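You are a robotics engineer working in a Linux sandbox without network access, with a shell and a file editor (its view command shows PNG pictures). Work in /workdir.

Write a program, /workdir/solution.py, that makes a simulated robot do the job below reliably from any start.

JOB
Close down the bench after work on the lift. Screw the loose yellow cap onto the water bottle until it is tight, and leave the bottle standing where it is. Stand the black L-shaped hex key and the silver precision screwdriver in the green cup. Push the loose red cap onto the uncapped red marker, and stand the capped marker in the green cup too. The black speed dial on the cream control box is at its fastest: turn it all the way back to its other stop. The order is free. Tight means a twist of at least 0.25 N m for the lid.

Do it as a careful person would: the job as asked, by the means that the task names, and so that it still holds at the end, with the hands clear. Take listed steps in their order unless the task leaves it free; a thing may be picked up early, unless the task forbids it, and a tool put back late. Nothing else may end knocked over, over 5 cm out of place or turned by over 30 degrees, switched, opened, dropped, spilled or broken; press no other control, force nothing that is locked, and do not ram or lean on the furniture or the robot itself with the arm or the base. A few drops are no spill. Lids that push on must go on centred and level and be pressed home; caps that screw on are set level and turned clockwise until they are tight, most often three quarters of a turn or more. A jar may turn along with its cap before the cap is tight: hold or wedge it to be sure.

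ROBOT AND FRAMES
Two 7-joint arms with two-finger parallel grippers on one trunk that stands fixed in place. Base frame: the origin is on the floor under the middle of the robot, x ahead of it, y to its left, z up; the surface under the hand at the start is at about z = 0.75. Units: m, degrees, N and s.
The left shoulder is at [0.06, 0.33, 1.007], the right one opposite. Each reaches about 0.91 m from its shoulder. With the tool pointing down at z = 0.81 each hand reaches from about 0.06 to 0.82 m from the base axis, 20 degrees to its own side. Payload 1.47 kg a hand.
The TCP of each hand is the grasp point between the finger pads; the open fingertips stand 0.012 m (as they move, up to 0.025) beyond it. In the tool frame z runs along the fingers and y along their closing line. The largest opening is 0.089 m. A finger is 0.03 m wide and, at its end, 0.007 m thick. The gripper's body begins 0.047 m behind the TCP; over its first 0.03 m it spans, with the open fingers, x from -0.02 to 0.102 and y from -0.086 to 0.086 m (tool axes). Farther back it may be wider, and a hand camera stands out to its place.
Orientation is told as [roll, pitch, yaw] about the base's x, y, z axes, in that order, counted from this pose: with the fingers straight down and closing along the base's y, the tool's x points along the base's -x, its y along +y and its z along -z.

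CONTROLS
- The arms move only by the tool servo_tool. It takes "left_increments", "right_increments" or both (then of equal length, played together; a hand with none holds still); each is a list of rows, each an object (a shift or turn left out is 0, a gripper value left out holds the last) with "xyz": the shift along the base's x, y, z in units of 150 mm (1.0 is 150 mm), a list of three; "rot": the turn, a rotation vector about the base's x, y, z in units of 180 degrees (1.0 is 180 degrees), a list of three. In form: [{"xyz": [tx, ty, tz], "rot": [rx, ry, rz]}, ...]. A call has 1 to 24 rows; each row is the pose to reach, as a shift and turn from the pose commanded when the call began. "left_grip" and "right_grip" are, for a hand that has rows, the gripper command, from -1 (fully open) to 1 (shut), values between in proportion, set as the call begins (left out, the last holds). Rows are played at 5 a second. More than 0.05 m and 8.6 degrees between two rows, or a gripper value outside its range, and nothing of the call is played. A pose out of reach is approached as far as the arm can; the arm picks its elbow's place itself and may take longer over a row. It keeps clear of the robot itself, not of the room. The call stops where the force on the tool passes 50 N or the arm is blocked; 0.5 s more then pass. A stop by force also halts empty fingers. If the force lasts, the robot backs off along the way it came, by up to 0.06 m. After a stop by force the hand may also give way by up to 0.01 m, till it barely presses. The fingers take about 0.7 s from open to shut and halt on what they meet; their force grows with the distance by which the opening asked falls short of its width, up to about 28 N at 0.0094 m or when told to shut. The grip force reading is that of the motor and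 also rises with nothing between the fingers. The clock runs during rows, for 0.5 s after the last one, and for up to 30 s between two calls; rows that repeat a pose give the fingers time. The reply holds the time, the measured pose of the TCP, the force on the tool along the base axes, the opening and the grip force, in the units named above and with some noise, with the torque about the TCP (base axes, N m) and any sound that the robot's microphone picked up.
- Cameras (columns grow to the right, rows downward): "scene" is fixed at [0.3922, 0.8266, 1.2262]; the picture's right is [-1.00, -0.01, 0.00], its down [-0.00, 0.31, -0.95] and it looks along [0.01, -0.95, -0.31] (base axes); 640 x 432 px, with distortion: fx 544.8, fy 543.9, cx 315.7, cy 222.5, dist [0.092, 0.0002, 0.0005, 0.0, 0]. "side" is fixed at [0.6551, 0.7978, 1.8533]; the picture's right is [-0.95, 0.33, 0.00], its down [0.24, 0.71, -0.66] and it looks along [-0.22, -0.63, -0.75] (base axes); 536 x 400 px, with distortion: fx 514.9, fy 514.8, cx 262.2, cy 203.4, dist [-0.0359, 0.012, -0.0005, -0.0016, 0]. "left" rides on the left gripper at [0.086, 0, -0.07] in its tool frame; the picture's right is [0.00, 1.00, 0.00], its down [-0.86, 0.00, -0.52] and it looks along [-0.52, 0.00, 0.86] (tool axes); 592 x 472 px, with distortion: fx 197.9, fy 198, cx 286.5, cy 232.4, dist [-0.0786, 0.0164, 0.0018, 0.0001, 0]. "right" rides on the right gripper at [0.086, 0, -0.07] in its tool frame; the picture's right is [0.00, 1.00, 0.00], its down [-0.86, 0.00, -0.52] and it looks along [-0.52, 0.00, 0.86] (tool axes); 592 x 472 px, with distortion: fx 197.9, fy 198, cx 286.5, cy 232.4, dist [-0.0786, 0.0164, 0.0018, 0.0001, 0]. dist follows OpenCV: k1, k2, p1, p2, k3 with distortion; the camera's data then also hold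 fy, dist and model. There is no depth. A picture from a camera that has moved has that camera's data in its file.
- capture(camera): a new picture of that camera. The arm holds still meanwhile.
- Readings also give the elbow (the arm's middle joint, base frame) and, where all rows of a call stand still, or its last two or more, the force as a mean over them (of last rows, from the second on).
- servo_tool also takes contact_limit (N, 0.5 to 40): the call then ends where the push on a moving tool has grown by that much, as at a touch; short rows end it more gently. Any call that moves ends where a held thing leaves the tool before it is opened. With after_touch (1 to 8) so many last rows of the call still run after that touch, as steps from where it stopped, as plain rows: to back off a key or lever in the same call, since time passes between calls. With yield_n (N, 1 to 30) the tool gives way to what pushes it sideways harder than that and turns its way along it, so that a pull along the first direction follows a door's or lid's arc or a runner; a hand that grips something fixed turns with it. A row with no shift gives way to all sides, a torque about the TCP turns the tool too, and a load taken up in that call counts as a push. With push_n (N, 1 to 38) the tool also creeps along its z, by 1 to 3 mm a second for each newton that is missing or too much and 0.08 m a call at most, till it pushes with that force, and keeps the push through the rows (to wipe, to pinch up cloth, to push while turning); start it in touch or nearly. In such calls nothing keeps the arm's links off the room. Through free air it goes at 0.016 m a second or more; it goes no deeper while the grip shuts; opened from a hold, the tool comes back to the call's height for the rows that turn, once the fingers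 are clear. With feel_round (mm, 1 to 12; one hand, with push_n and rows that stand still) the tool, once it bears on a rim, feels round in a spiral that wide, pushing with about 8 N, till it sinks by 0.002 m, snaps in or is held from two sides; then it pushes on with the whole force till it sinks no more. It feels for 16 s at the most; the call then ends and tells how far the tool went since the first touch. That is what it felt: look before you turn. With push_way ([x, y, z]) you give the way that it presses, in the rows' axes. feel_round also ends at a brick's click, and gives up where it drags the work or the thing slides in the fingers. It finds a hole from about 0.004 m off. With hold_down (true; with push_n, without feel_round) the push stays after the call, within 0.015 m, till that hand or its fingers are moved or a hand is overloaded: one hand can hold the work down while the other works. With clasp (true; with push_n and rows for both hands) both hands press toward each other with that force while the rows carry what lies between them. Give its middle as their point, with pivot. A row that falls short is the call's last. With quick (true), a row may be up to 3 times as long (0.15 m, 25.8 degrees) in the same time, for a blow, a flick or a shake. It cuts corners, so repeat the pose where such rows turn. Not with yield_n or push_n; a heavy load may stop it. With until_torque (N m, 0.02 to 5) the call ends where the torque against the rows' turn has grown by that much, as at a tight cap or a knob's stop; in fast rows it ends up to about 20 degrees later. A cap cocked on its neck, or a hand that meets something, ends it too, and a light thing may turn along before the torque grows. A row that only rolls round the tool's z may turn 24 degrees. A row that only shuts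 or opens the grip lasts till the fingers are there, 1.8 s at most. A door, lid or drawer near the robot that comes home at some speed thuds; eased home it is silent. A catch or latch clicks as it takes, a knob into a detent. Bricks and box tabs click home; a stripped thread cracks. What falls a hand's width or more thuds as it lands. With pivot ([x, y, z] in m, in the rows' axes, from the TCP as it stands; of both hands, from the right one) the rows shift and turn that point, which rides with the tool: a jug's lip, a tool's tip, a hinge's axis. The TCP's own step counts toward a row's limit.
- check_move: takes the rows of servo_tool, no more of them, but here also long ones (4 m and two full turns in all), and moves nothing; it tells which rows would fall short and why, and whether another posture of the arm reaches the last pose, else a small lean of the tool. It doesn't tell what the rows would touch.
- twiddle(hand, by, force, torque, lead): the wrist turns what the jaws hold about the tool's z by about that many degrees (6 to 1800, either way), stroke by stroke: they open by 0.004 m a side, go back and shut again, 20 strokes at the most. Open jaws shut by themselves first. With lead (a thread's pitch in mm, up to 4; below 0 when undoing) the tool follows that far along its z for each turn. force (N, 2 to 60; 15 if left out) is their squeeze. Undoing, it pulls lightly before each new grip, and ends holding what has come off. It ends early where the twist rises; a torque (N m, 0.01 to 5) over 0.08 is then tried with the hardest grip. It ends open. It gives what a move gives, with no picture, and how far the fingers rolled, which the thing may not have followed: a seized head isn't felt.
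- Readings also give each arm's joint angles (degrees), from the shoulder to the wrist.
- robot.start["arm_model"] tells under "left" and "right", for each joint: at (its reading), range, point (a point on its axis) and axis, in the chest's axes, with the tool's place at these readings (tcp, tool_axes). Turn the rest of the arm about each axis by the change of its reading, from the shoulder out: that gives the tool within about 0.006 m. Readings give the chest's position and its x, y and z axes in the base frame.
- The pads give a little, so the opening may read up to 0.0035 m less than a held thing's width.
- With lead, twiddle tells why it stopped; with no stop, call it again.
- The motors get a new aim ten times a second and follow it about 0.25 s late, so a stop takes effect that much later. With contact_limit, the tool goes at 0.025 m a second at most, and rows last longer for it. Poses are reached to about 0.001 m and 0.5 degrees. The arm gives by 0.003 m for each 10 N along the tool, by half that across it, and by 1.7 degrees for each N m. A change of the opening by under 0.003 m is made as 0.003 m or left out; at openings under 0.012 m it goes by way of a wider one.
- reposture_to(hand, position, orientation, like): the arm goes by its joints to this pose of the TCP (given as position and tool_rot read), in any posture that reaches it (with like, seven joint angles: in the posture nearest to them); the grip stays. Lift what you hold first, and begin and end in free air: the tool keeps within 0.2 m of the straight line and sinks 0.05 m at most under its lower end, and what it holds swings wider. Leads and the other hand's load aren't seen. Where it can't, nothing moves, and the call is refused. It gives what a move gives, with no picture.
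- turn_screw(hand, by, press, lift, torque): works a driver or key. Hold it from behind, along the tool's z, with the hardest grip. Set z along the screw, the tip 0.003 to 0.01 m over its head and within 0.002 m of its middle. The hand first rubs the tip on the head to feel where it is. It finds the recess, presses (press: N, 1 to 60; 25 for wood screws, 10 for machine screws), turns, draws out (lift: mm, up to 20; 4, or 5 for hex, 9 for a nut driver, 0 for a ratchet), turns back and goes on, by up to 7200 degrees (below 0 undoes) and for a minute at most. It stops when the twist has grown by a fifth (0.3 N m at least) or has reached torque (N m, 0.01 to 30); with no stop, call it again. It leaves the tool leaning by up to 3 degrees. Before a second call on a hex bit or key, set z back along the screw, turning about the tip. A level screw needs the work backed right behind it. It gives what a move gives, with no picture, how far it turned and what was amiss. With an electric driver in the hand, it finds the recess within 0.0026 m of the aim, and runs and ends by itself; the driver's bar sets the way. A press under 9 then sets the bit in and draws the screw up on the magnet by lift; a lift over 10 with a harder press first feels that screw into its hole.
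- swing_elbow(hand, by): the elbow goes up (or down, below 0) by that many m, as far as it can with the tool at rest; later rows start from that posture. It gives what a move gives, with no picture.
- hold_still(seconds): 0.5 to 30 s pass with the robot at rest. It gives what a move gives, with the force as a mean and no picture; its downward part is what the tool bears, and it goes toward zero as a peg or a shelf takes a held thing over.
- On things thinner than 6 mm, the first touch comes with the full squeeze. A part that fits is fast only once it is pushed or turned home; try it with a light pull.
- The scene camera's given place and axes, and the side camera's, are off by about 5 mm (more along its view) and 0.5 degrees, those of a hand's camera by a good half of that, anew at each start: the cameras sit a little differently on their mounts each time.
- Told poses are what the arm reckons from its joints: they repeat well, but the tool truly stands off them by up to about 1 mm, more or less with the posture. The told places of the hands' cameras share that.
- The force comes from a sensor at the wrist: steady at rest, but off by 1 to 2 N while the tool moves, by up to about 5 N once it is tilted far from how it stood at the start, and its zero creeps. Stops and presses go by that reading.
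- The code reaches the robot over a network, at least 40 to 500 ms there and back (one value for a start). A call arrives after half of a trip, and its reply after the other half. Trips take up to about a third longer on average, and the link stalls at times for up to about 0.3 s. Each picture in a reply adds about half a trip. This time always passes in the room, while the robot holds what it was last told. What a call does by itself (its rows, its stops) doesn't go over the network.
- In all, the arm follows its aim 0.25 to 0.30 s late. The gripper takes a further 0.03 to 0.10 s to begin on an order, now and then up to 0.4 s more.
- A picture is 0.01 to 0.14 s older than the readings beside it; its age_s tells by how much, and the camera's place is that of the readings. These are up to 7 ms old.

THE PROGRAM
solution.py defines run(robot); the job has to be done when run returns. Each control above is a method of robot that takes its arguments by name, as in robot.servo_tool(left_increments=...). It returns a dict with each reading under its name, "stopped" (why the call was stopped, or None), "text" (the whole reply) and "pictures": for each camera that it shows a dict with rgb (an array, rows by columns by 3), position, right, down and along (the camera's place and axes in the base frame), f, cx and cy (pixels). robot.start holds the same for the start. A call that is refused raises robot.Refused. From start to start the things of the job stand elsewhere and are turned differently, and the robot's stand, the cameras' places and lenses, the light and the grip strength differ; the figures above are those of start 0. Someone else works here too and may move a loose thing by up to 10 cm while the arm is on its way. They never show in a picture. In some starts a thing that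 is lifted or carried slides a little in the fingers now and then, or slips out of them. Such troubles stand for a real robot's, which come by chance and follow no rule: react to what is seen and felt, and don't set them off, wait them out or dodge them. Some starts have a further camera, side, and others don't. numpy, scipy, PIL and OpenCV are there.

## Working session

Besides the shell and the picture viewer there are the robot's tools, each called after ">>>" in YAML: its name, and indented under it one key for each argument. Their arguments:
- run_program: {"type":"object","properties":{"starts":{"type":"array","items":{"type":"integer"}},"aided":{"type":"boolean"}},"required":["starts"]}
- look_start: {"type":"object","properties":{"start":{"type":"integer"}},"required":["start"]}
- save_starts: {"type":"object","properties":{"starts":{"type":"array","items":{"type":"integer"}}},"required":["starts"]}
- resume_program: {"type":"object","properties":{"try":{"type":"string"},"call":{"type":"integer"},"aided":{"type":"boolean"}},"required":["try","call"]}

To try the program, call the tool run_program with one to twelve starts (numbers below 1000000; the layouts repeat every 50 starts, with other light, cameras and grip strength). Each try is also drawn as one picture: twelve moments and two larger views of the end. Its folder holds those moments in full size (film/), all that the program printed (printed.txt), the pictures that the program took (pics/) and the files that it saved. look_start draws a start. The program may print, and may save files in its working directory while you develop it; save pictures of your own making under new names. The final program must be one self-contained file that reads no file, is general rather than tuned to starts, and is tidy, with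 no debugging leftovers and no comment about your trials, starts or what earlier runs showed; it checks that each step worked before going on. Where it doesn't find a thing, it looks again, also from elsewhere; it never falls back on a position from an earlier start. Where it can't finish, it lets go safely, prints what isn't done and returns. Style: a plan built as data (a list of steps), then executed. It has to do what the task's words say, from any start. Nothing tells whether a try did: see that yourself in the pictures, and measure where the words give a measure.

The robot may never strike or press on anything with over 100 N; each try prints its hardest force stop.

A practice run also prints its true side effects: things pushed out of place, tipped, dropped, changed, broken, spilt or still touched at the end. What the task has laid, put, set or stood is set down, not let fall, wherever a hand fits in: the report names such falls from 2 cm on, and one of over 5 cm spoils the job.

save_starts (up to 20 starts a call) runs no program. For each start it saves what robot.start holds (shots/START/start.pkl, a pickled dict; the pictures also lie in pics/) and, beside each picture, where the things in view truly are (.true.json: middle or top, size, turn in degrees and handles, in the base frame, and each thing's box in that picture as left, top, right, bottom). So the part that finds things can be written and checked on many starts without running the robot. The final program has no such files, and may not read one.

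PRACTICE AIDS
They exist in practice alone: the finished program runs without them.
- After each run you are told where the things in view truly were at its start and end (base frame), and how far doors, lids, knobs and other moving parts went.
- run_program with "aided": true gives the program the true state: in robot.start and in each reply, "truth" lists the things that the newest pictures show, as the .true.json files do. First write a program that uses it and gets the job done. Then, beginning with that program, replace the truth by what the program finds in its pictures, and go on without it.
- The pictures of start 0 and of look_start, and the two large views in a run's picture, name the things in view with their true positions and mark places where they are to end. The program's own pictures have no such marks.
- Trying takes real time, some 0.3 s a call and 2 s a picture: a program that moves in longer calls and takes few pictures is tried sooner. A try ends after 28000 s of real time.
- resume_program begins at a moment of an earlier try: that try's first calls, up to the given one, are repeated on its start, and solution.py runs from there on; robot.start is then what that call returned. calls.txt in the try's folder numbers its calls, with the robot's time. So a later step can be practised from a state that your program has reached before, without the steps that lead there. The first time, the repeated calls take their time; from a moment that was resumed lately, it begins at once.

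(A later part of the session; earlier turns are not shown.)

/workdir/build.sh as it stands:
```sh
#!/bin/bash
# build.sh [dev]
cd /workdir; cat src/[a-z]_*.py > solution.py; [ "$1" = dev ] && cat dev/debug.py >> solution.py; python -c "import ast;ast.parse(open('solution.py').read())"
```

```bash
cd /workdir; cat src/e_bench.py
```

```text
# ---------------------------------------------------------------- what is where, and getting about

PARKED = {hand: tool((0.3, 0.52 * SIDE[hand], 1.08), 70.0 * SIDE[hand]) for hand in HANDS}
LOOKOUTS = [((0.42, 0.3, 1.05), 80.0), ((0.55, 0.16, 1.05), 10.0), ((0.36, 0.12, 1.05), 120.0),
            ((0.56, 0.4, 1.05), 30.0), ((0.33, 0.42, 1.05), -40.0), ((0.42, 0.1, 1.05), -30.0)]
HOVER = 0.07
TALL = ("bottle", "closed bottle", "cup")
WIDTHS = {"lid": 2 * LID_RADIUS, "cap": 2 * PEN_RADIUS, "marker": 2 * PEN_RADIUS, "capped marker": 2 * PEN_RADIUS,
          "key": 2 * KEY_RADIUS, "screwdriver": 0.015}


def near(T, name, reach=0.14):
    x, y, _ = at(T, SHAPES[name].middle)
    return x - reach, x + reach, y - reach, y + reach


def apart(name, A, B):
    """How far the thing's outline lies apart between two of its poses."""
    return np.linalg.norm(apply(A, SHAPES[name].outline) - apply(B, SHAPES[name].outline), axis=1).max()


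class Bench:
    """Keeps track of the things, looks at them and moves the hands among them."""

    def __init__(self, robot):
        self.rig, self.random = Rig(robot), np.random.default_rng(0)
        self.loose = ["cup", "box", "bottle", "marker", "lid", "cap", "screwdriver", "key"]
        self.things, self.in_cup, self.held, self.fallen, self.lost = {}, {}, {}, {}, []
        self.top, self.clutter, self.earlier, self.wood = None, np.zeros((0, 3)), [], dict.fromkeys(HANDS, WOOD)
        self.first_pictures = {hand: [robot.start["pictures"][hand]] for hand in HANDS}
        self.mounts = {hand: np.linalg.inv(self.rig.pose(hand)) @ told_camera(self.first_pictures[hand][0])
                       for hand in HANDS}
        self.first_stances = [self.stance(hand, self.first_pictures[hand][0]) for hand in HANDS]

    def carrier(self, name):
        return next((hand for hand, (load, _) in self.held.items() if load == name), None)

    def carried(self, hand):
        return self.rig.pose(hand) @ self.held[hand][1]

    def poses(self):
        """Where each thing is whose place is known."""
        in_cup = {name: self.things["cup"] @ T for name, T in self.in_cup.items() if "cup" in self.things}
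        return {**self.things, **in_cup, **{name: self.carried(hand) for hand, (name, _) in self.held.items()}}

    def missing(self):
        return [name for name in self.loose if name not in self.poses() and name not in self.in_cup]

    def join(self, first, second, whole):
        """Notes that two things have become one."""
        self.loose = [name for name in self.loose if name not in (first, second)] + [whole]
        self.things.pop(second, None)
        if first in self.things:
            self.things[whole] = self.things.pop(first)

    # ---- looking

    def stance(self, hand, picture):
        """A picture with the pose of its hand, and the pieces of that hand and of the other arm."""
        own, other = ([apply(self.rig.pose(h), piece) for piece in gripper_outlines(self.rig.opening(h))]
                      for h in (hand, OTHER[hand]))
        spheres = self.rig.spheres(OTHER[hand])
        other += [skin(sphere[None] * (1, 1, 1, 1.15), 40) for sphere in spheres[spheres[:, 3] > 0.02]]
        return hand, picture, self.rig.pose(hand), own, other

    def view(self, hand, picture, T, own, other):
        view = View(picture, T @ self.mounts[hand], self.wood[hand], other).hiding(before=own)
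        view.cues()
        self.wood[hand] = view.wood
        if self.top is not None:
            view.back_with(self.top)
        return view

    def look(self, hand):
        return self.view(*self.stance(hand, self.rig.picture(hand)))

    def without_others(self, views, name=None, *beside):
        """The views without the robot and the known things, as far as they can hide or resemble the one named."""
        poses, cues, cleared = self.poses(), SHAPES[name].cues if name else (), []
        parts = [(part.cue, apply(T, part.outline)) for other, T in poses.items()
                 if other != name and other not in beside for part in SHAPES[other].parts]
        for view in views:
            far = view.depth(apply(poses[name], SHAPES[name].outline)).mean() if name in poses else np.inf
            alike, before, behind = [], [], []
            for cue, piece in parts + [("", piece) for piece in view.other_arm]:
                (alike if cue in cues else behind if view.depth(piece).min() > far else before).append(piece)
            cleared.append(view.hiding(alike, before, behind))
        return cleared

    def refit(self, name, views, *beside):
        """Finds a thing again at or near its last place; forgets it if it is not there."""
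        views, last = self.without_others(views, name, *beside), self.things.pop(name)
        T = search(name, views, self.top, self.earlier, near(last, name), last)
        if T is not None:
            self.things[name] = T
        return T

    def notice_changes(self, views, *but):
        """Follows any thing that the views show to have left its place."""
        for name, last in list(self.things.items()):
            shape = SHAPES[name]
            clear = [] if name in but else self.without_others(views, name)
            if (any(patch.shares.min() > 0.5 for patch in patches_of(shape, last, clear, 0.9))
                    and match_of(shape, last, clear, 1.6) < 0.6 * shape.least_match):
                T = search(name, clear, self.top, self.earlier, near(last, name), last)
                self.things[name] = last if T is None else T

    def lookout_stances(self, lookout):
        (x, y, z), camera_side = lookout
        stances = []
        for hand in HANDS:
            goal = tool((x, y * SIDE[hand], z), camera_side * SIDE[hand])
            if hand not in self.held and self.go(hand, goal[None], FULL_OPEN) is not None:
                stances.append(self.stance(hand, self.rig.picture(hand)))
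        return stances

    def first_views(self):
        """Looks over the bench, and learns from that how the cameras sit and where the bench ends."""
        stances = self.first_stances + self.lookout_stances(LOOKOUTS[0]) + self.lookout_stances(LOOKOUTS[1])
        for hand in HANDS:
            pictures = [picture for h, picture, *_ in stances if h == hand]
            self.mounts[hand] = find_mount(pictures, self.mounts[hand], self.rig.opening(hand))
        views = [self.view(*stance) for stance in stances]
        self.top = find_bench_top(self.without_others(views))
        for view in views:
            view.back_with(self.top)
        return views

    def survey(self, lookalike=()):
        """Looks from one place after another until every loose thing is found, but not in the look-alike pieces."""
        first = self.top is None
        views, lookouts = (self.first_views(), LOOKOUTS[2:]) if first else ([], LOOKOUTS)
        for lookout in [None] * first + lookouts:
            if lookout:
                views += [self.view(*stance) for stance in self.lookout_stances(lookout)]
                self.notice_changes(views[-2:])
            for name in self.missing() if views else []:
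                clear = [view.hiding(alike=lookalike) for view in self.without_others(views, name)]
                T = search(name, clear, self.top, self.earlier)
                if T is not None:
                    self.things[name] = T
                if T is not None and not self.earlier:
                    own = cKDTree(apply(T, SHAPES[name].spheres[:, :3]))
                    self.clutter = self.clutter[own.query(self.clutter)[0] > 0.025]
            if not self.missing():
                break
        self.lost = self.missing()
        if first:
            views = self.without_others(views)
            self.clutter = np.concatenate([find_clutter(views), fence_of(self.top)])
            known = [piece for name, T in self.things.items() for piece in pieces_of(name, T)]
            self.earlier = [view.hiding(alike=known) for view in views[:6]] if not self.missing() else []

    def look_elsewhere(self, name):
        """Takes a thing that can't be got at for a look-alike, if it is then found in another place."""
        last, self.earlier = self.locate(name), []
        del self.things[name]
        self.survey(pieces_of(name, last))
        self.things.setdefault(name, last)

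    def locate(self, name):
        if name not in self.things:
            self.survey()
        if name not in self.things:
            raise Trouble(f"the {name} is not to be seen")
        return self.things[name]

    def watch(self, hand, point, leans, distances, merit_of=None):
        """A view of the point from this hand, or None; merit_of tells how good each direction of sight is."""
        sides, lean, distance = self.random.uniform(*np.transpose([(-180, 180), leans, distances]), (400, 3)).T
        poses = tool(point, sides, lean) @ pose(-distance[:, None] * Z)
        eyes = at(poses, self.mounts[hand][:3, 3])
        sights = unit(point - eyes)
        merits = self.space(hand).merits(poses, 0.03) - 8 * distance + (merit_of(sights) if merit_of else 0.0)
        tall = [self.rig.spheres(OTHER[hand])] + [moved_spheres(T, SHAPES[name].spheres[::20])
                                                  for name, T in self.things.items() if name in TALL]
        rays = np.pad(np.linspace(eyes, point, 8, axis=1)[:, :5], ((0, 0), (0, 0), (0, 1)))
        merits -= 4 * (least_gap(rays, np.concatenate(tall)) < 0.02)
        behind = point + sights * (TABLE - point[2]) / np.minimum(sights[:, 2:], -0.01)
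        merits -= 3 * (inset(self.top, behind) < min(0.08, point[2] - TABLE))
        return None if self.go(hand, poses[best_first(merits, 6)], 0.06) is None else self.look(hand)

    def refit_load(self, hand, views, *beside):
        """Finds how the load really sits: it can have slid between the pads, or turned on them."""
        name, grip = self.held[hand]
        shape, plain = (SHAPES["lid in hand"], 0.65) if name == "lid" else (SHAPES[name], 0.8)
        T, views = self.rig.pose(hand), self.without_others(views, name, *beside)
        pinch = pose((0, 0, fingertip(WIDTHS[name]) - 0.008))
        x, y, z = T[:3, :3].T

        def fit(slid):
            fitted = refine(shape, T @ slid, views, (0.002 * x, 0.0008 * y, 0.002 * z),
                            (0.008 * x, 0.05 * y, 0.008 * z), (np.linalg.inv(slid) @ pinch)[:3, 3])
            return match_of(shape, fitted, views), np.linalg.inv(T) @ fitted

        match, slid = fit(grip)
        if match < plain:
            slides = [pinch @ pose((dx, 0, dz)) @ turn(Y, angle) @ np.linalg.inv(pinch) @ grip
                      for dx, dz in ((0, 0), (-0.008, 0), (0.008, 0), (0, 0.008), (0, -0.008))
                      for angle in (0, -8, 8, -17, 17, -28, 28, -40, 40)]
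            other = fit(max(slides, key=lambda slide: match_of(shape, T @ slide, views, 2.0)))
            match, slid = other if other[0] > match + 0.1 else (match, slid)
        if match > 0.7 * shape.least_match:
            self.held[hand] = name, slid
        return match

    # ---- moving

    def space(self, hand, leave_out=(), opening=None, loaded=True):
        """What this hand has to keep clear of, but for the things or the other hand that are left out."""
        name, grip = self.held.get(hand, (None, None))
        base = np.r_[self.rig.arms[OTHER[hand]].shoulder, 0.0] + [(0, 0, 0, 0.155), (0, 0, -0.17, 0.1)]
        spheres = [moved_spheres(T, SHAPES[thing].spheres) for thing, T in self.poses().items()
                   if thing not in leave_out and thing != name]
        spheres += [base] + ([] if OTHER[hand] in leave_out else [self.rig.spheres(OTHER[hand])])
        load = None
        if name and loaded:
            load = moved_spheres(grip, SHAPES[name].spheres[::1 + len(SHAPES[name].spheres) // 60])
        return Space(self.rig.arms[hand], np.concatenate([skin(np.concatenate(spheres)), self.clutter]),
                     self.rig.opening(hand) if opening is None else opening, load)

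    def check_loads(self):
        for hand, (name, _) in list(self.held.items()):
            if self.rig.opening(hand) < 0.45 * WIDTHS[name]:
                self.fallen[name] = at(self.carried(hand), SHAPES[name].middle)
                del self.held[hand]
                self.rig.call("hold_still", seconds=3.0)        # it has to lie still before it is looked for
                raise Trouble(f"the {name} slipped from the fingers")

    def play(self, hand, path, opening=None, **options):
        """Moves a hand, and makes sure afterwards that neither hand has lost its load."""
        stopped = self.rig.play(hand, path, opening, **options)
        self.check_loads()
        return stopped

    def line(self, hand, goal, opening=None, step=0.04, **options):
        path = between(self.rig.pose(hand), goal, step)
        return self.play(hand, np.concatenate([path, path[-1:]]), opening, **options)

    def shift(self, hand, by, **options):
        return self.line(hand, shifted(self.rig.pose(hand), by), **options)

    def fingers(self, hand, opening):
        self.play(hand, self.rig.pose(hand)[None], opening)

    def release(self, hand, by=0.012):
        self.held.pop(hand, None)
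        self.fingers(hand, self.rig.opening(hand) + by)

    def press(self, hand, way, force, rows=1, **options):
        self.play(hand, np.array([self.rig.pose(hand)] * rows), push_n=force, push_way=list(way), **options)

    def travel(self, hand, space, goal, onward, opening, most_drift):
        """Goes to the goal by rows, or with no most_drift by way of a swing aloft; False if there is no way."""
        start, posture = self.rig.pose(hand), self.rig.joints(hand)
        if most_drift:
            path = space.route(start, posture, goal, onward, most_drift)
            if path is None or not self.rig.gets_through(hand, np.concatenate([path, onward])):
                return False
            stopped = self.play(hand, path, opening)
        else:
            legs = space.detour(start, posture, goal, onward)
            if legs is None or not self.rig.gets_through(hand, legs[0]):
                return False
            stopped = self.play(hand, legs[0], opening)
            swung = not stopped and self.rig.reposture(hand, legs[2][0], legs[1])
            self.check_loads()
            if not stopped and not (swung and self.rig.gets_through(hand, np.concatenate([legs[2], onward]))):
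                return False
            stopped = stopped or self.play(hand, legs[2])
        shift, spin = difference(self.rig.pose(hand), goal)
        if stopped or np.linalg.norm(shift) > 0.008 or np.linalg.norm(spin) > 0.07:
            raise Trouble(f"the {hand} hand did not get through: {stopped or 'it fell short'}")
        return True

    def can_follow(self, hand, space, path):
        return space.passage(self.rig.joints(hand), path) is not None and self.rig.gets_through(hand, path)

    def get_clear(self, hand):
        """Moves a hand that is hemmed in to a freer place nearby; False if it is free as it is, or finds no way."""
        space, start = self.space(hand), self.rig.pose(hand)
        aloft = space.way_aloft(start, self.rig.joints(hand))
        if aloft and self.rig.gets_through(hand, aloft[0]):
            return False
        sizes = self.random.random((800, 1))
        shifts = self.random.uniform((-0.2, -0.2, 0.02), (0.2, 0.2, 0.2), (800, 3)) * sizes
        spins = Rotation.from_rotvec(self.random.normal(0.0, 0.4, (800, 3)) * sizes).as_matrix()
        goals = pose(start[:3, 3] + shifts, spins @ start[:3, :3])
        merits = space.merits(goals) + 10 * shifts[:, 2] - 5 * shifts @ unit(start[:3, 3] - space.arm.shoulder)
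        for goal in goals[best_first(merits, 300)]:
            path = between(start, goal, 0.02)
            if (space.is_free(np.array([start, goal]), min(0.004, space.hand_gaps(start) - 0.002))
                    and self.can_follow(hand, space, path)):
                return not self.play(hand, path, contact_limit=6.0)
        return False

    def go(self, hand, goals, opening=None, onward=lambda k: np.zeros((0, 4, 4))):
        """Takes the hand to the first of the goals to which there is a way; gives its number, or None."""
        manners = [(np.pi,), (None,)] if hand in self.held else [(1.0, None), (np.pi,)]
        for _ in range(4 if len(goals) else 0):
            space = self.space(hand, opening=opening)
            for drifts, k in itertools.product(manners, range(len(goals))):
                if any(self.travel(hand, space, goals[k], onward(k), opening, drift) for drift in drifts):
                    return k
            if not self.get_clear(hand):
                break
        return None

    def park(self, hand):
        if np.linalg.norm(difference(self.rig.pose(hand), PARKED[hand])[0]) > 0.1:
            self.go(hand, shifted(PARKED[hand], np.array([0 * Z, 0.08 * Z, 0.08 * X])))

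    def make_way(self, hand, point):
        """Leaves room for the other hand to work at the point. A load stays low, and well over the bench."""
        if hand not in self.held:
            return self.park(hand)
        space, now = self.space(hand), self.rig.pose(hand)
        x, y, spin = self.random.uniform((0.36, -0.1, -180), (0.68, 0.52, 180), (700, 3)).T
        poses = pose(np.stack([x, y * SIDE[hand], 0 * x], -1)) @ turn(Z, spin) @ pose(rotation=now[:3, :3])
        poses = np.concatenate([now[None], shifted(poses, (TABLE + HOVER - space.lowest(poses))[:, None] * Z)])
        lane = np.pad(np.linspace(self.rig.arms[OTHER[hand]].shoulder, point, 8), ((0, 0), (0, 1)))
        arm = np.concatenate([moved_spheres(poses, space.all), space.arm.link_spheres(space.arm.solve(poses)[0])], 1)
        room = least_gap(arm * (1, 1, 0, 1), lane * (1, 1, 0, 1))
        shift, spin = difference(now, poses)
        merits = (space.merits(poses, 0.03) + 40 * np.minimum(room, 0.2) - 3 * np.linalg.norm(shift, axis=1)
                  - 0.4 * np.linalg.norm(spin, axis=1) - 3 * (inset(self.top, poses[:, :3, 3]) < 0.1))
        if room[0] < 0.18 and merits.argmax() > 0:
            self.go(hand, poses[best_first(merits, 4)])
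```

```bash
cd /workdir; cat src/d_motion.py; sed -n 284,384p src/g_job.py
```

```text
# ---------------------------------------------------------------- the robot's controls

def rows_of(shifts, spins):
    return [{"xyz": (shift / 0.15).tolist(), "rot": (spin / np.pi).tolist()} for shift, spin in zip(shifts, spins)]


class Rig:
    """The robot's controls and readings, in terms of poses."""

    def __init__(self, robot):
        self.robot, self.state, self.heard = robot, dict(robot.start), ""
        self.arms = {hand: Arm(robot.start, hand) for hand in HANDS}

    def call(self, name, **arguments):
        try:
            reply = getattr(self.robot, name)(**arguments)
        except self.robot.Refused as refusal:
            raise Trouble(f"{name} was refused: {refusal}") from None
        self.state.update(reply)
        self.heard += str(reply.get("heard", ""))
        return reply

    def pose(self, hand):
        return reading_to_pose(self.state[hand + "_position"], self.state[hand + "_tool_rot"])

    def joints(self, hand):
        return np.radians(self.state[hand + "_joint angles"])

    def opening(self, hand):
        return self.state[hand + "_opening"]

    def force(self, hand):
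        return np.array(self.state[hand + "_ft_force"])

    def moment(self, hand):
        return np.array(self.state[hand + "_moment"])

    def picture(self, hand):
        return self.call("capture", camera=hand)["pictures"][hand]

    def play(self, hand, path, opening=None, **options):
        """Plays the poses as rows, and tells why if it was stopped on the way."""
        if opening is not None:
            options[hand + "_grip"] = float(np.clip(1 - 2 * opening / FULL_OPEN, -1, 1))
        base = self.pose(hand)
        for first in range(0, len(path), 24):
            poses = path[first:first + 24]
            options[hand + "_increments"] = rows_of(*difference(base, poses))
            reply = self.call("servo_tool", **options)
            stopped = reply["stopped"] or next((note for note in reply if "leant on something" in note), "")
            if stopped:
                return stopped
            base = poses[-1]
        return ""

    def gets_through(self, hand, path):
        """Whether the robot itself finds that the arm can follow the path."""
        shifts, spins = difference(self.pose(hand), path)
        for k in range(1, len(path)):
            spins[k] += 2 * np.pi * unit(spins[k]) * np.round((spins[k - 1] - spins[k]) @ unit(spins[k]) / (2 * np.pi))
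        picks = np.linspace(len(path) - 1, 0, min(len(path), 24)).astype(int)[::-1]
        reply = self.call("check_move", **{hand + "_increments": rows_of(shifts[picks], spins[picks])})
        return hand + " hand would fall short" not in reply

    def reposture(self, hand, T, posture):
        """Swings the arm into the posture; False if the robot finds no way there."""
        position, orientation = pose_to_reading(T)
        try:
            return not self.call("reposture_to", hand=hand, position=position, orientation=orientation,
                                 like=np.degrees(posture).tolist())["stopped"]
        except Trouble:
            return False

    def spheres(self, hand):
        """Spheres that fill the arm and its hand."""
        return np.concatenate([moved_spheres(self.pose(hand), gripper_spheres(self.opening(hand))),
                               self.arms[hand].link_spheres(self.joints(hand)[None])[0]])


# ---------------------------------------------------------------- keeping clear

ALOFT = 1.15            # from this height of the TCP on, an arm may swing freely over all that is on the bench


def skin(spheres, count=120):
    """Points all over the spheres; one without a radius is a point."""
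    height = np.linspace(-1, 1, count)[:, None]
    ball = heading(137.508 * np.arange(count)) * np.sqrt(1 - height ** 2) + height * Z
    thick = spheres[spheres[:, 3] > 0]
    skins = thick[:, None, :3] + thick[:, None, 3:] * ball
    return np.concatenate([spheres[spheres[:, 3] == 0, :3], skins.reshape(-1, 3)])


def least_gap(first, second):
    """The least gap between two sets of spheres, for each pair of stacked sets."""
    distance = np.linalg.norm(first[..., :, None, :3] - second[..., None, :, :3], axis=-1)
    return (distance - first[..., :, None, 3] - second[..., None, :, 3]).min((-1, -2))


class Space:
    """What one arm has to keep clear of, with its fingers at some opening and maybe a load between them."""

    def __init__(self, arm, obstacles, opening, load=None):
        self.arm, self.tree = arm, cKDTree(obstacles, balanced_tree=False)
        self.hand = gripper_spheres(opening)
        self.body = self.hand[self.hand[:, 3] > 0.01]
        self.all = self.hand if load is None else np.concatenate([self.hand, load])

    def gaps(self, spheres):
        distance = self.tree.query(spheres[..., :3], distance_upper_bound=0.12)[0]
        return np.minimum(distance - spheres[..., 3], 0.04).min(-1)

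    def hand_gaps(self, poses):
        """The gap round the hand and its load; fingers and load may reach down to the bench."""
        body = moved_spheres(poses, self.body)
        over_bench = body[..., 2] - body[..., 3] - TABLE
        from_base = np.linalg.norm(body[..., :2] - self.arm.shoulder[:2], axis=-1) - body[..., 3] - 0.09
        return np.minimum(self.gaps(moved_spheres(poses, self.all)), np.minimum(over_bench, from_base).min(-1))

    def link_gaps(self, postures):
        links = self.arm.link_spheres(postures)
        return np.minimum(self.gaps(links), (links[..., 2] - links[..., 3]).min(-1) - TABLE)

    def lowest(self, poses):
        spheres = moved_spheres(poses, self.all)
        return (spheres[..., 2] - spheres[..., 3]).min(-1)

    def merits(self, poses, need=0.004):
        """How roomy and comfortable each pose is for the arm; minus infinity where it can't be used."""
        merits, gaps = np.full(len(poses), -np.inf), self.hand_gaps(poses)
        free = np.flatnonzero(gaps > need)
        if len(free):
            postures, comfort = self.arm.solve(poses[free])
            usable = (comfort > 0) & (self.link_gaps(postures) > 0.015)
            merits[free[usable]] = (120 * np.minimum(gaps[free], 0.014) + 3 * np.minimum(comfort, 0.35))[usable]
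        return merits

    def is_free(self, path, need):
        fine = [between(A, B, 0.012, 4.0) for A, B in zip(path, path[1:])]
        return self.hand_gaps(np.concatenate([path, *fine])).min() >= need

    def passage(self, posture, *paths):
        """The arm's postures along the paths, or None if it would not get through or its links would touch."""
        postures = self.arm.follow(posture, np.concatenate(paths))
        need = min(0.01, self.link_gaps(posture[None])[0] - 0.003)
        return postures if postures is not None and self.link_gaps(postures).min() > need else None

    def joint_path(self, start, end):
        """Rows that take the arm evenly by its joints from one posture to another."""
        poses = self.arm.forward(np.linspace(start, end, 300))[0]
        shift, spin = difference(poses[:-1], poses[1:])
        length = np.cumsum(np.maximum(np.linalg.norm(shift, axis=1) / 0.04, np.linalg.norm(spin, axis=1) / 0.125))
        marks = np.linspace(0, length[-1], 2 + int(length[-1]))[1:]
        return poses[1 + np.minimum(np.searchsorted(length, marks), len(length) - 1)]

    def route(self, start, posture, goal, onward, most_drift):
        """Rows up, across and down to the goal, from where the arm can go onward; None if there are none.

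        The servo lets the elbow drift round on the way; it may end that far (radians) from its top.
        """
        def raised(T, level, pull):
            rise = max(0.0, level - self.lowest(T))
            return shifted(T, rise * Z + min(pull, rise) * unit((self.arm.shoulder - T[:3, 3]) * (1, 1, 0)))

        ends = self.hand_gaps(np.array([start, goal]))
        needs, floor = np.minimum(ends - 0.002, 0.004), min(self.lowest(start), self.lowest(goal)) - 0.01
        across = 0.02 if len(self.all) == len(self.hand) else 0.03
        for level, pull in [(0.0, 0.0), *itertools.product((0.82, 0.9, 1.0, 1.06, 1.14), (0.0, 0.1))]:
            up, over = raised(start, level, pull), raised(goal, level, pull)
            rise, fall = between(start, up), between(over, goal)
            if not (self.is_free(np.array([start, up]), needs[0]) and self.is_free(np.array([over, goal]), needs[1])):
                continue
            risen, (wanted, comfort) = self.arm.follow(posture, rise), self.arm.solve(over[None])
            if risen is None or comfort[0] < -0.1:
                continue
            short = np.linalg.norm(difference(up, over)[0]) < 0.04
            need = min(across, self.hand_gaps(np.array([up, over])).min() - 0.002) if short else across
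            for middle in (between(up, over), self.joint_path(risen[-1], wanted[0])):
                if self.lowest(middle).min() < floor or not self.is_free(np.array([up, *middle]), max(need, 0.002)):
                    continue
                path = np.array([*rise, up, *middle, over, *fall, goal])
                postures = self.passage(posture, path, onward)
                arrived = None if postures is None else postures[len(path) - 1]
                if arrived is not None and self.arm.comfort(arrived) > -0.03 and abs(arrived[2]) < most_drift:
                    return path
        return None

    def way_aloft(self, T, posture):
        """Rows from T to where the arm may swing freely, and its posture there; None if there are none."""
        need, inward = min(self.hand_gaps(T) - 0.002, 0.004), (self.arm.shoulder - T[:3, 3]) * (1, 1, 0)
        height = ALOFT + max(0.0, np.linalg.norm(self.all[len(self.hand):, :3], axis=1).max(initial=0.0) - 0.11)
        upright = Rotation.align_vectors([-Z], [T[:3, 2]])[0].as_rotvec()
        for first, pull, part in itertools.product((0.08, 0.2, 0.02), (0.0, 0.5, 1.0), (0.0, 0.5, 1.0)):
            low = shifted(T, first * Z)
            place = low[:3, 3] + pull * (inward - 0.4 * unit(inward)) + max(0.0, height - low[2, 3]) * Z
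            high = pose(place, Rotation.from_rotvec(part * upright).as_matrix() @ T[:3, :3])
            path = np.array([T, *between(T, low), *between(low, high)])
            if self.is_free(path, need) and self.is_free(between(low, high)[-2:], 0.035):
                postures = self.passage(posture, path)
                if postures is not None:
                    return path, postures[-1]
        return None

    def detour(self, start, posture, goal, onward):
        """Rows aloft, a posture to swing into there, and rows from it down to the goal; None if there are none."""
        wanted, comfort = self.arm.solve(goal[None])
        if comfort[0] > -0.03 and self.passage(wanted[0], goal[None], onward) is not None:
            down = self.way_aloft(goal, wanted[0])
            up = down and self.way_aloft(start, posture)
            if up:
                return up[0], down[1], down[0][::-1]
        return None


def best_first(merits, count):
    order = np.argsort(-merits)[:count]
    return order[np.isfinite(merits[order])]


def straddle(point, camera_side, lean, roll, opening, gap):
    """Tool poses with the fingers astride a level bar through the point, their lowest corner at the height gap.

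    The bar runs toward camera_side; the fingers lean along it and roll round it.
    """
    camera_side, lean, roll = np.broadcast_arrays(camera_side, lean, roll)
    upright = turn(Z, camera_side) @ turn(X, roll)
    T = upright @ tool((0, 0, 0), 0.0, lean)
    anchor = np.stack([-0.015 * np.clip(lean / 15, -1, 1), 0 * lean, 0 * lean + fingertip(opening)], -1)
    T = shifted(T, point - (T[..., :3, :3] @ anchor[..., None])[..., 0])
    lowest = apply(T, finger_corners(opening))[..., 2].min(-1)
    return shifted(T, upright[..., :3, 2] * ((gap - lowest) / upright[..., 2, 2])[..., None])

    def read_dial(self, hand):
        """Looks at the box from where the hand is; False if it is not where it was or the dial can't be read."""
        last, view = self.things["box"], self.look(hand)
        box = self.refit("box", [view])
        angle = None if box is None else dial_angle(box, view)
        self.dial = self.dial if angle is None else angle
        return angle is not None and np.linalg.norm((box - last)[:3, 3]) < 0.012

    def turn_dial(self):
        for _ in range(4):
            last = self.locate("box")
            hand, (paths, _, rolls) = max(((hand, self.dial_strokes(hand)) for hand in HANDS),
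                                          key=lambda choice: max(choice[1][1], default=-np.inf))
            self.make_way(OTHER[hand], last[:3, 3])
            k = self.go(hand, shifted(paths[:, 0], 0.04 * Z), 0.03,
                        lambda k: np.array([*paths[k], shifted(paths[k, -1], 0.04 * Z)]))
            if k is None:
                break
            planned = self.dial
            if not self.read_dial(hand) or abs(self.dial - planned) > 10:
                continue
            path, roll = self.things["box"] @ np.linalg.inv(last) @ paths[k], np.radians(rolls[k])
            self.line(hand, shifted(path[0], 0.02 * Z), 0.02)
            if not self.line(hand, path[0], step=0.003, contact_limit=3.0):
                self.fingers(hand, DIAL_WIDTH * np.cos(roll) + 0.011 * np.sin(roll) + 0.0015)
                self.play(hand, path[1:], until_torque=0.3)
                self.release(hand, 0.011)
            self.shift(hand, 0.04 * Z)
            self.fingers(hand, 0.04)
            if self.read_dial(hand) and self.dial > DIAL_SWING - 7:
                return
        raise Trouble("the dial did not get to its slow stop")

    # ---- the marker

    def meetings(self, marker_hand, cap_hand, count=2500):
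        """Poses of the two hands, low over bare bench, with the cap home on the marker; the best first."""
        grips = [np.linalg.inv(self.held[hand][1]) for hand in (marker_hand, cap_hand)]
        side, rise, spin, askew = self.random.uniform((15, 5, -180, -25), (165, 70, 180, 25), (count, 4)).T
        axes = (turn(Z, side * SIDE[cap_hand]) @ turn(Y, -rise))[:, :3, 0]
        points = self.random.uniform((0.42, -0.28, 0.86), (0.62, 0.28, 1.1), (count, 3))
        joint = frame(points, axes, X)
        cameras = [bearing(at(grip, self.mounts[marker_hand][:3, 3])) for grip in grips]
        quarter = cameras[0] - cameras[1] + self.random.choice((-90.0, 90.0), count) + askew
        markers = joint @ turn(Z, spin) @ pose(-BARREL_END * Z) @ grips[0]
        caps = joint @ turn(Z, spin + quarter) @ grips[1]
        merits = -0.02 * abs(askew) - 8 * points[:, 2] - 1.5 * markers[:, 2, 2] - 2 * (inset(self.top, points) < 0.14)
        for name in set(TALL) & set(self.things):
            merits += 15 * np.minimum(np.linalg.norm((points - self.things[name][:3, 3])[:, :2], axis=1), 0.13)
        for hand, poses in ((marker_hand, markers), (cap_hand, caps), (cap_hand, shifted(caps, 0.05 * axes)),
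                            (marker_hand, markers @ pose(-0.06 * Z)), (cap_hand, caps @ pose(-0.06 * Z))):
            usable = np.isfinite(merits)
            merits[usable] += self.space(hand, [OTHER[hand], "marker", "cap"]).merits(poses[usable], 0.035) * 0.6
        best = best_first(merits, 60)
        if len(best):
            arms = [np.concatenate([moved_spheres(poses[best], gripper_spheres(WIDTHS["cap"])),
                                    self.rig.arms[hand].link_spheres(self.rig.arms[hand].solve(poses[best])[0])], 1)
                    for hand, poses in ((marker_hand, markers), (cap_hand, caps))]
            room = least_gap(*arms)
            merits[best] += np.where(room > 0.008, 100 * np.minimum(room, 0.025), -np.inf)
        best = best[best_first(merits[best], 5)]
        return markers[best], caps[best], axes[best]

    def look_at_cap(self, marker_hand, cap_hand, afresh):
        """The poses of marker and cap. Each hand's view tells how far the cap's mouth is beside the marker's neck."""
        views = [self.look(marker_hand), self.look(cap_hand)]
        for hand, name in ((marker_hand, "marker"), (cap_hand, "cap")):
            clear = self.without_others(views, name)
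            if afresh or match_of(SHAPES[name], self.carried(hand), clear) < 0.6:
                if self.refit_load(hand, views) < 0.7 * SHAPES[name].least_match:
                    raise Trouble(f"the {name} is not to be seen in the hand")
        marker, cap = self.carried(marker_hand), self.carried(cap_hand)
        asides = np.array([unit(np.cross(marker[:3, 2], cap[:3, 3] - view.camera[:3, 3])) for view in views])
        offsets = [(seen_aside(view, cap, (0.002, 0.008), PEN_RADIUS, aside),
                    seen_aside(view, marker, (0.096, 0.106), NECK_RADIUS, aside)) for view, aside in zip(views, asides)]
        offsets = [0.0 if None in pair else pair[0] - pair[1] for pair in offsets]
        return marker, shifted(cap, np.linalg.pinv(asides, 0.2) @ offsets)

    def aim_cap(self, marker_hand, cap_hand):
        """Holds the cap in line with the marker, its mouth a little before the tip."""
        for looks in range(6):
            marker, cap = self.look_at_cap(marker_hand, cap_hand, afresh=looks == 0)
            aimed = frame(at(marker, (0, 0, MARKER_LENGTH + 0.007)), marker[:3, 2], cap[:3, 0])
            self.line(cap_hand, aimed @ np.linalg.inv(cap) @ self.rig.pose(cap_hand), step=0.01)
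            if looks and np.linalg.norm(np.cross((aimed - cap)[:3, 3], marker[:3, 2])) < 0.0007:
                break

    def cap_gap(self, marker_hand, cap_hand):
        """How far the cap has yet to go."""
        return (np.linalg.inv(self.carried(marker_hand)) @ self.carried(cap_hand))[2, 3] - BARREL_END

    def push_cap(self, marker_hand, cap_hand, feel):
        """Slides the cap over the neck, feeling for it if so told, and presses it; True if it has gone home."""
        way = -self.carried(marker_hand)[:3, 2]
        self.rig.heard = ""
        self.shift(cap_hand, (self.cap_gap(marker_hand, cap_hand) + 0.003) * way, step=0.002, contact_limit=4.0)
        if feel and self.cap_gap(marker_hand, cap_hand) > 0.013:
            self.press(cap_hand, way, 8.0, feel_round=3.0)
        if self.cap_gap(marker_hand, cap_hand) > 0.013:
            return False
```

```bash
cd /workdir; ./build.sh dev; cat runs/039_start31/printed.txt | head -20; cat runs/039_start36/printed.txt | head -20; cat dev/why.py
```

```text
push the cap onto the marker: found no way to pick up the cap
push the cap onto the marker: found no way to pick up the cap
done: screw the lid onto the bottle
done: turn the speed dial to slow
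done: stand the hex key in the cup
done: stand the screwdriver in the cup
done: push the cap onto the marker
done: stand the marker in the cup
push the cap onto the marker: found no way to pick up the cap
push the cap onto the marker: found no way to pick up the cap
push the cap onto the marker: found no way to pick up the cap
push the cap onto the marker: found no way to pick up the cap
push the cap onto the marker: the marker slipped from the fingers
done: screw the lid onto the bottle
done: turn the speed dial to slow
done: stand the hex key in the cup
done: stand the screwdriver in the cup
done: push the cap onto the marker
done: stand the marker in the cup
"""why.py run look hand : why no route leaves this pose"""
exec(open('dev/off.py').read())
r,n,hand=sys.argv[1],int(sys.argv[2]),sys.argv[3]
job,vs=job_at(r,n); sp=job.space(hand); T=job.rig.pose(hand); q=job.rig.joints(hand); arm=sp.arm
print('T',mm(T[:3,3]),'z',T[:3,2].round(2),'q',np.degrees(q).round(),'comfort %.2f'%arm.comfort(q),'hand gap %.4f link gap %.4f'%(sp.hand_gaps(T),sp.link_gaps(q[None])[0]), 'held',{h:v[0] for h,v in job.held.items()})
print('range',np.degrees(arm.low).round(),np.degrees(arm.high).round())
for name,by in dict(up=Z,back=unit((arm.shoulder-T[:3,3])*(1,1,0)),tool=-T[:3,2]).items():
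    out=[]
    for d in (0.02,0.05,0.1,0.2):
        path=between(T,shifted(T,d*by),0.02); P=arm.follow(q,path)
        out.append('%.2f: hand %.3f link %s'%(d,sp.hand_gaps(path).min(),None if P is None else '%.3f'%sp.link_gaps(P).min()))
    print(name,out)
print('aloft',sp.way_aloft(T,q) is not None)
```

>>> run_program:
  starts: [31,36,33]
  aided: true

```text
start 31: the program ran to its end; ended at 597 s after 257 calls; force stops 0; side effects: none; picture: runs/040_start31/film.png
truly, at the start (base frame, m): water bottle middle [0.399, -0.055, 0.856], turned -23.0 degrees; hex key middle [0.55, 0.415, 0.752], turned -101.0 degrees; plastic cup middle [0.4, 0.182, 0.8], turned -156.0 degrees; permanent marker middle [0.449, 0.1, 0.759], turned -90.0 degrees; precision screwdriver middle [0.395, -0.21, 0.759], turned 86.0 degrees; speed dial middle [0.742, 0.097, 0.804], turned to 70.0 degrees (shut 0.0, open 70.0); marker cap middle [0.37, 0.261, 0.773], turned -90.0 degrees; usb stick middle [0.614, -0.017, 0.754], turned -20.0 degrees
truly, at the end (base frame, m): water bottle middle [0.399, -0.054, 0.856], turned -23.0 degrees; hex key middle [0.4, 0.178, 0.797], turned 107.0 degrees; plastic cup middle [0.4, 0.182, 0.8], turned -156.0 degrees; permanent marker middle [0.411, 0.191, 0.813], turned -46.0 degrees; precision screwdriver middle [0.4, 0.166, 0.837], turned 4.0 degrees; speed dial middle [0.741, 0.098, 0.804], turned to -0.0 degrees (shut 0.0, open 70.0); network plug tab middle [0.434, -0.559, 0.77], turned to -0.0 degrees (shut 0.0, open 14.0); ctrl key middle [0.43, -0.601, 0.774], slid to -0.0 (shut 0.0, open 0.002); network plug middle [0.434, -0.558, 0.762], turned -174.0 degrees; fn key middle [0.432, -0.622, 0.774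], slid to -0.0 (shut 0.0, open 0.002); shift key middle [0.449, -0.608, 0.774], slid to -0.0 (shut 0.0, open 0.002); super key middle [0.434, -0.64, 0.774], slid to -0.0 (shut 0.0, open 0.002); caps key middle [0.467, -0.601, 0.774], slid to -0.0 (shut 0.0, open 0.002); z key middle [0.453, -0.638, 0.774], slid to -0.0 (shut 0.0, open 0.002); alt key middle [0.436, -0.659, 0.774], slid to -0.0 (shut 0.0, open 0.002); a key middle [0.47, -0.627, 0.774], slid to -0.0 (shut 0.0, open 0.002)
truly, parts that move: speed dial turns from 0 (shut) to 70 (open) degrees: 70 at the start, -0 to 70 on the way, -0 at the end; power switch turns from 0 (shut) to 20 (open) degrees: 20 at the start, 20 to 20 on the way, 20 at the end; down button slides from 0 (shut) to 3 (open) mm: -0 at the start, -0 to -0 on the way, -0 at the end; probe button slides from 0 (shut) to 3 (open) mm: -0 at the start, -0 to -0 on the way, -0 at the end; up button slides from 0 (shut) to 3 (open) mm: -0 at the start, -0 to -0 on the way, -0 at the end; ctrl key slides from 0 (shut) to 2 (open) mm: -0 at the start, -0 to -0 on the way, -0 at the end; backtick key slides from 0 (shut) to 2 (open) mm: -0 at the start, -0 to -0 on the way, -0 at the end; tab key slides from 0 (shut) to 2 (open) mm: -0 at the start, -0 to -0 on the way, -0 at the end
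done: screw the lid onto the bottle
done: turn the speed dial to slow
done: stand the hex key in the cup
done: stand the screwdriver in the cup
done: push the cap onto the marker
done: stand the marker in the cup

start 36: the program ran to its end; ended at 1121 s after 636 calls; force stops 0; side effects: none; picture: runs/040_start36/film.png
truly, at the start (base frame, m): water bottle middle [0.516, 0.014, 0.856], turned -166.0 degrees; hex key middle [0.408, 0.396, 0.752], turned -152.0 degrees; plastic cup middle [0.385, 0.201, 0.8], turned -100.0 degrees; permanent marker middle [0.399, 0.05, 0.759], turned -90.0 degrees; precision screwdriver middle [0.351, -0.175, 0.759], turned 10.0 degrees; speed dial middle [0.692, 0.047, 0.804], turned to 70.0 degrees (shut 0.0, open 70.0); marker cap middle [0.32, 0.211, 0.773], turned -90.0 degrees
truly, at the end (base frame, m): water bottle middle [0.516, 0.014, 0.856], turned -166.0 degrees; hex key middle [0.392, 0.219, 0.801], turned -121.0 degrees; plastic cup middle [0.385, 0.201, 0.8], turned -100.0 degrees; permanent marker middle [0.401, 0.215, 0.818], turned -65.0 degrees; precision screwdriver middle [0.379, 0.188, 0.837], turned 66.0 degrees; speed dial middle [0.692, 0.047, 0.804], turned to 0.0 degrees (shut 0.0, open 70.0); network plug tab middle [0.384, -0.609, 0.77], turned to -0.0 degrees (shut 0.0, open 14.0); network plug middle [0.384, -0.608, 0.762], turned -174.0 degrees; ctrl key middle [0.38, -0.651, 0.774], slid to -0.0 (shut 0.0, open 0.002); shift key middle [0.399, -0.658, 0.774], slid to -0.0 (shut 0.0, open 0.002); fn key middle [0.382, -0.672, 0.774], slid to -0.0 (shut 0.0, open 0.002); caps key middle [0.417, -0.651, 0.774], slid to -0.0 (shut 0.0, open 0.002); tab key middle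 [0.435, -0.647, 0.774], slid to -0.0 (shut 0.0, open 0.002); super key middle [0.384, -0.69, 0.774], slid to -0.0 (shut 0.0, open 0.002); backtick key middle [0.453, -0.64, 0.774], slid to -0.0 (shut 0.0, open 0.002); z key middle [0.403, -0.688, 0.774], slid to -0.0 (shut 0.0, open 0.002)
truly, parts that move: speed dial turns from 0 (shut) to 70 (open) degrees: 70 at the start, -0 to 70 on the way, 0 at the end; power switch turns from 0 (shut) to 20 (open) degrees: 20 at the start, 20 to 20 on the way, 20 at the end; down button slides from 0 (shut) to 3 (open) mm: -0 at the start, -0 to -0 on the way, -0 at the end; probe button slides from 0 (shut) to 3 (open) mm: -0 at the start, -0 to -0 on the way, -0 at the end; up button slides from 0 (shut) to 3 (open) mm: -0 at the start, -0 to -0 on the way, -0 at the end; cycle button slides from 0 (shut) to 3 (open) mm: -0 at the start, -0 to -0 on the way, -0 at the end; emergency stop slides from 0 (shut) to 7 (open) mm: 0 at the start, 0 to 0 on the way, 0 at the end; esc key slides from 0 (shut) to 2 (open) mm: -0 at the start, -0 to -0 on the way, -0 at the end
push the cap onto the marker: found no way to pick up the cap
push the cap onto the marker: found no way to pick up the cap
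push the cap onto the marker: found no way to pick up the cap
push the cap onto the marker: found no way to pick up the cap
push the cap onto the marker: found no way to pick up the cap
push the cap onto the marker: found no way to pick up the cap
push the cap onto the marker: found no way to pick up the cap
push the cap onto the marker: found no way to pick up the cap
push the cap onto the marker: found no way to pick up the cap
done: screw the lid onto the bottle
done: turn the speed dial to slow
done: stand the hex key in the cup
done: stand the screwdriver in the cup
done: push the cap onto the marker
done: stand the marker in the cup

start 33: the program ran to its end; ended at 468 s after 238 calls; force stops 0; side effects: none; picture: runs/040_start33/film.png
truly, at the start (base frame, m): water bottle middle [0.477, 0.131, 0.856], turned -22.0 degrees; hex key middle [0.504, 0.296, 0.752], turned -57.0 degrees; plastic cup middle [0.57, 0.1, 0.8], turned -90.0 degrees; permanent marker middle [0.449, 0.05, 0.759], turned -90.0 degrees; precision screwdriver middle [0.464, -0.077, 0.759], turned 33.0 degrees; speed dial middle [0.742, 0.047, 0.804], turned to 70.0 degrees (shut 0.0, open 70.0); marker cap middle [0.37, 0.211, 0.773], turned -90.0 degrees
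truly, at the end (base frame, m): water bottle middle [0.477, 0.131, 0.856], turned -23.0 degrees; hex key middle [0.56, 0.11, 0.801], turned -72.0 degrees; plastic cup middle [0.57, 0.1, 0.8], turned -90.0 degrees; permanent marker middle [0.563, 0.119, 0.817], turned -36.0 degrees; precision screwdriver middle [0.555, 0.088, 0.835], turned -163.0 degrees; speed dial middle [0.742, 0.045, 0.804], turned to 0.0 degrees (shut 0.0, open 70.0); network plug tab middle [0.434, -0.609, 0.77], turned to -0.0 degrees (shut 0.0, open 14.0); network plug middle [0.434, -0.608, 0.762], turned -174.0 degrees; ctrl key middle [0.43, -0.651, 0.774], slid to -0.0 (shut 0.0, open 0.002); fn key middle [0.432, -0.672, 0.774], slid to -0.0 (shut 0.0, open 0.002); shift key middle [0.449, -0.658, 0.774], slid to -0.0 (shut 0.0, open 0.002); caps key middle [0.467, -0.651, 0.774], slid to -0.0 (shut 0.0, open 0.002); super key middle [0.434, -0.69, 0.774], slid to -0.0 (shut 0.0, open 0.002); tab key middle [0.485, -0.647, 0.774], slid to -0.0 (shut 0.0, open 0.002); z key middle [0.452, -0.688, 0.774], slid to -0.0 (shut 0.0, open 0.002); a key middle [0.47, -0.677, 0.774], slid to -0.0 (shut 0.0, open 0.002)
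truly, parts that move: speed dial turns from 0 (shut) to 70 (open) degrees: 70 at the start, -0 to 70 on the way, 0 at the end; power switch turns from 0 (shut) to 20 (open) degrees: 20 at the start, 20 to 20 on the way, 20 at the end; down button slides from 0 (shut) to 3 (open) mm: -0 at the start, -0 to -0 on the way, -0 at the end; backtick key slides from 0 (shut) to 2 (open) mm: -0 at the start, -0 to -0 on the way, -0 at the end; ctrl key slides from 0 (shut) to 2 (open) mm: -0 at the start, -0 to -0 on the way, -0 at the end; probe button slides from 0 (shut) to 3 (open) mm: -0 at the start, -0 to -0 on the way, -0 at the end; up button slides from 0 (shut) to 3 (open) mm: -0 at the start, -0 to -0 on the way, -0 at the end; cycle button slides from 0 (shut) to 3 (open) mm: -0 at the start, -0 to -0 on the way, -0 at the end
done: screw the lid onto the bottle
done: turn the speed dial to slow
done: stand the hex key in the cup
done: stand the screwdriver in the cup
done: push the cap onto the marker
done: stand the marker in the cup
```

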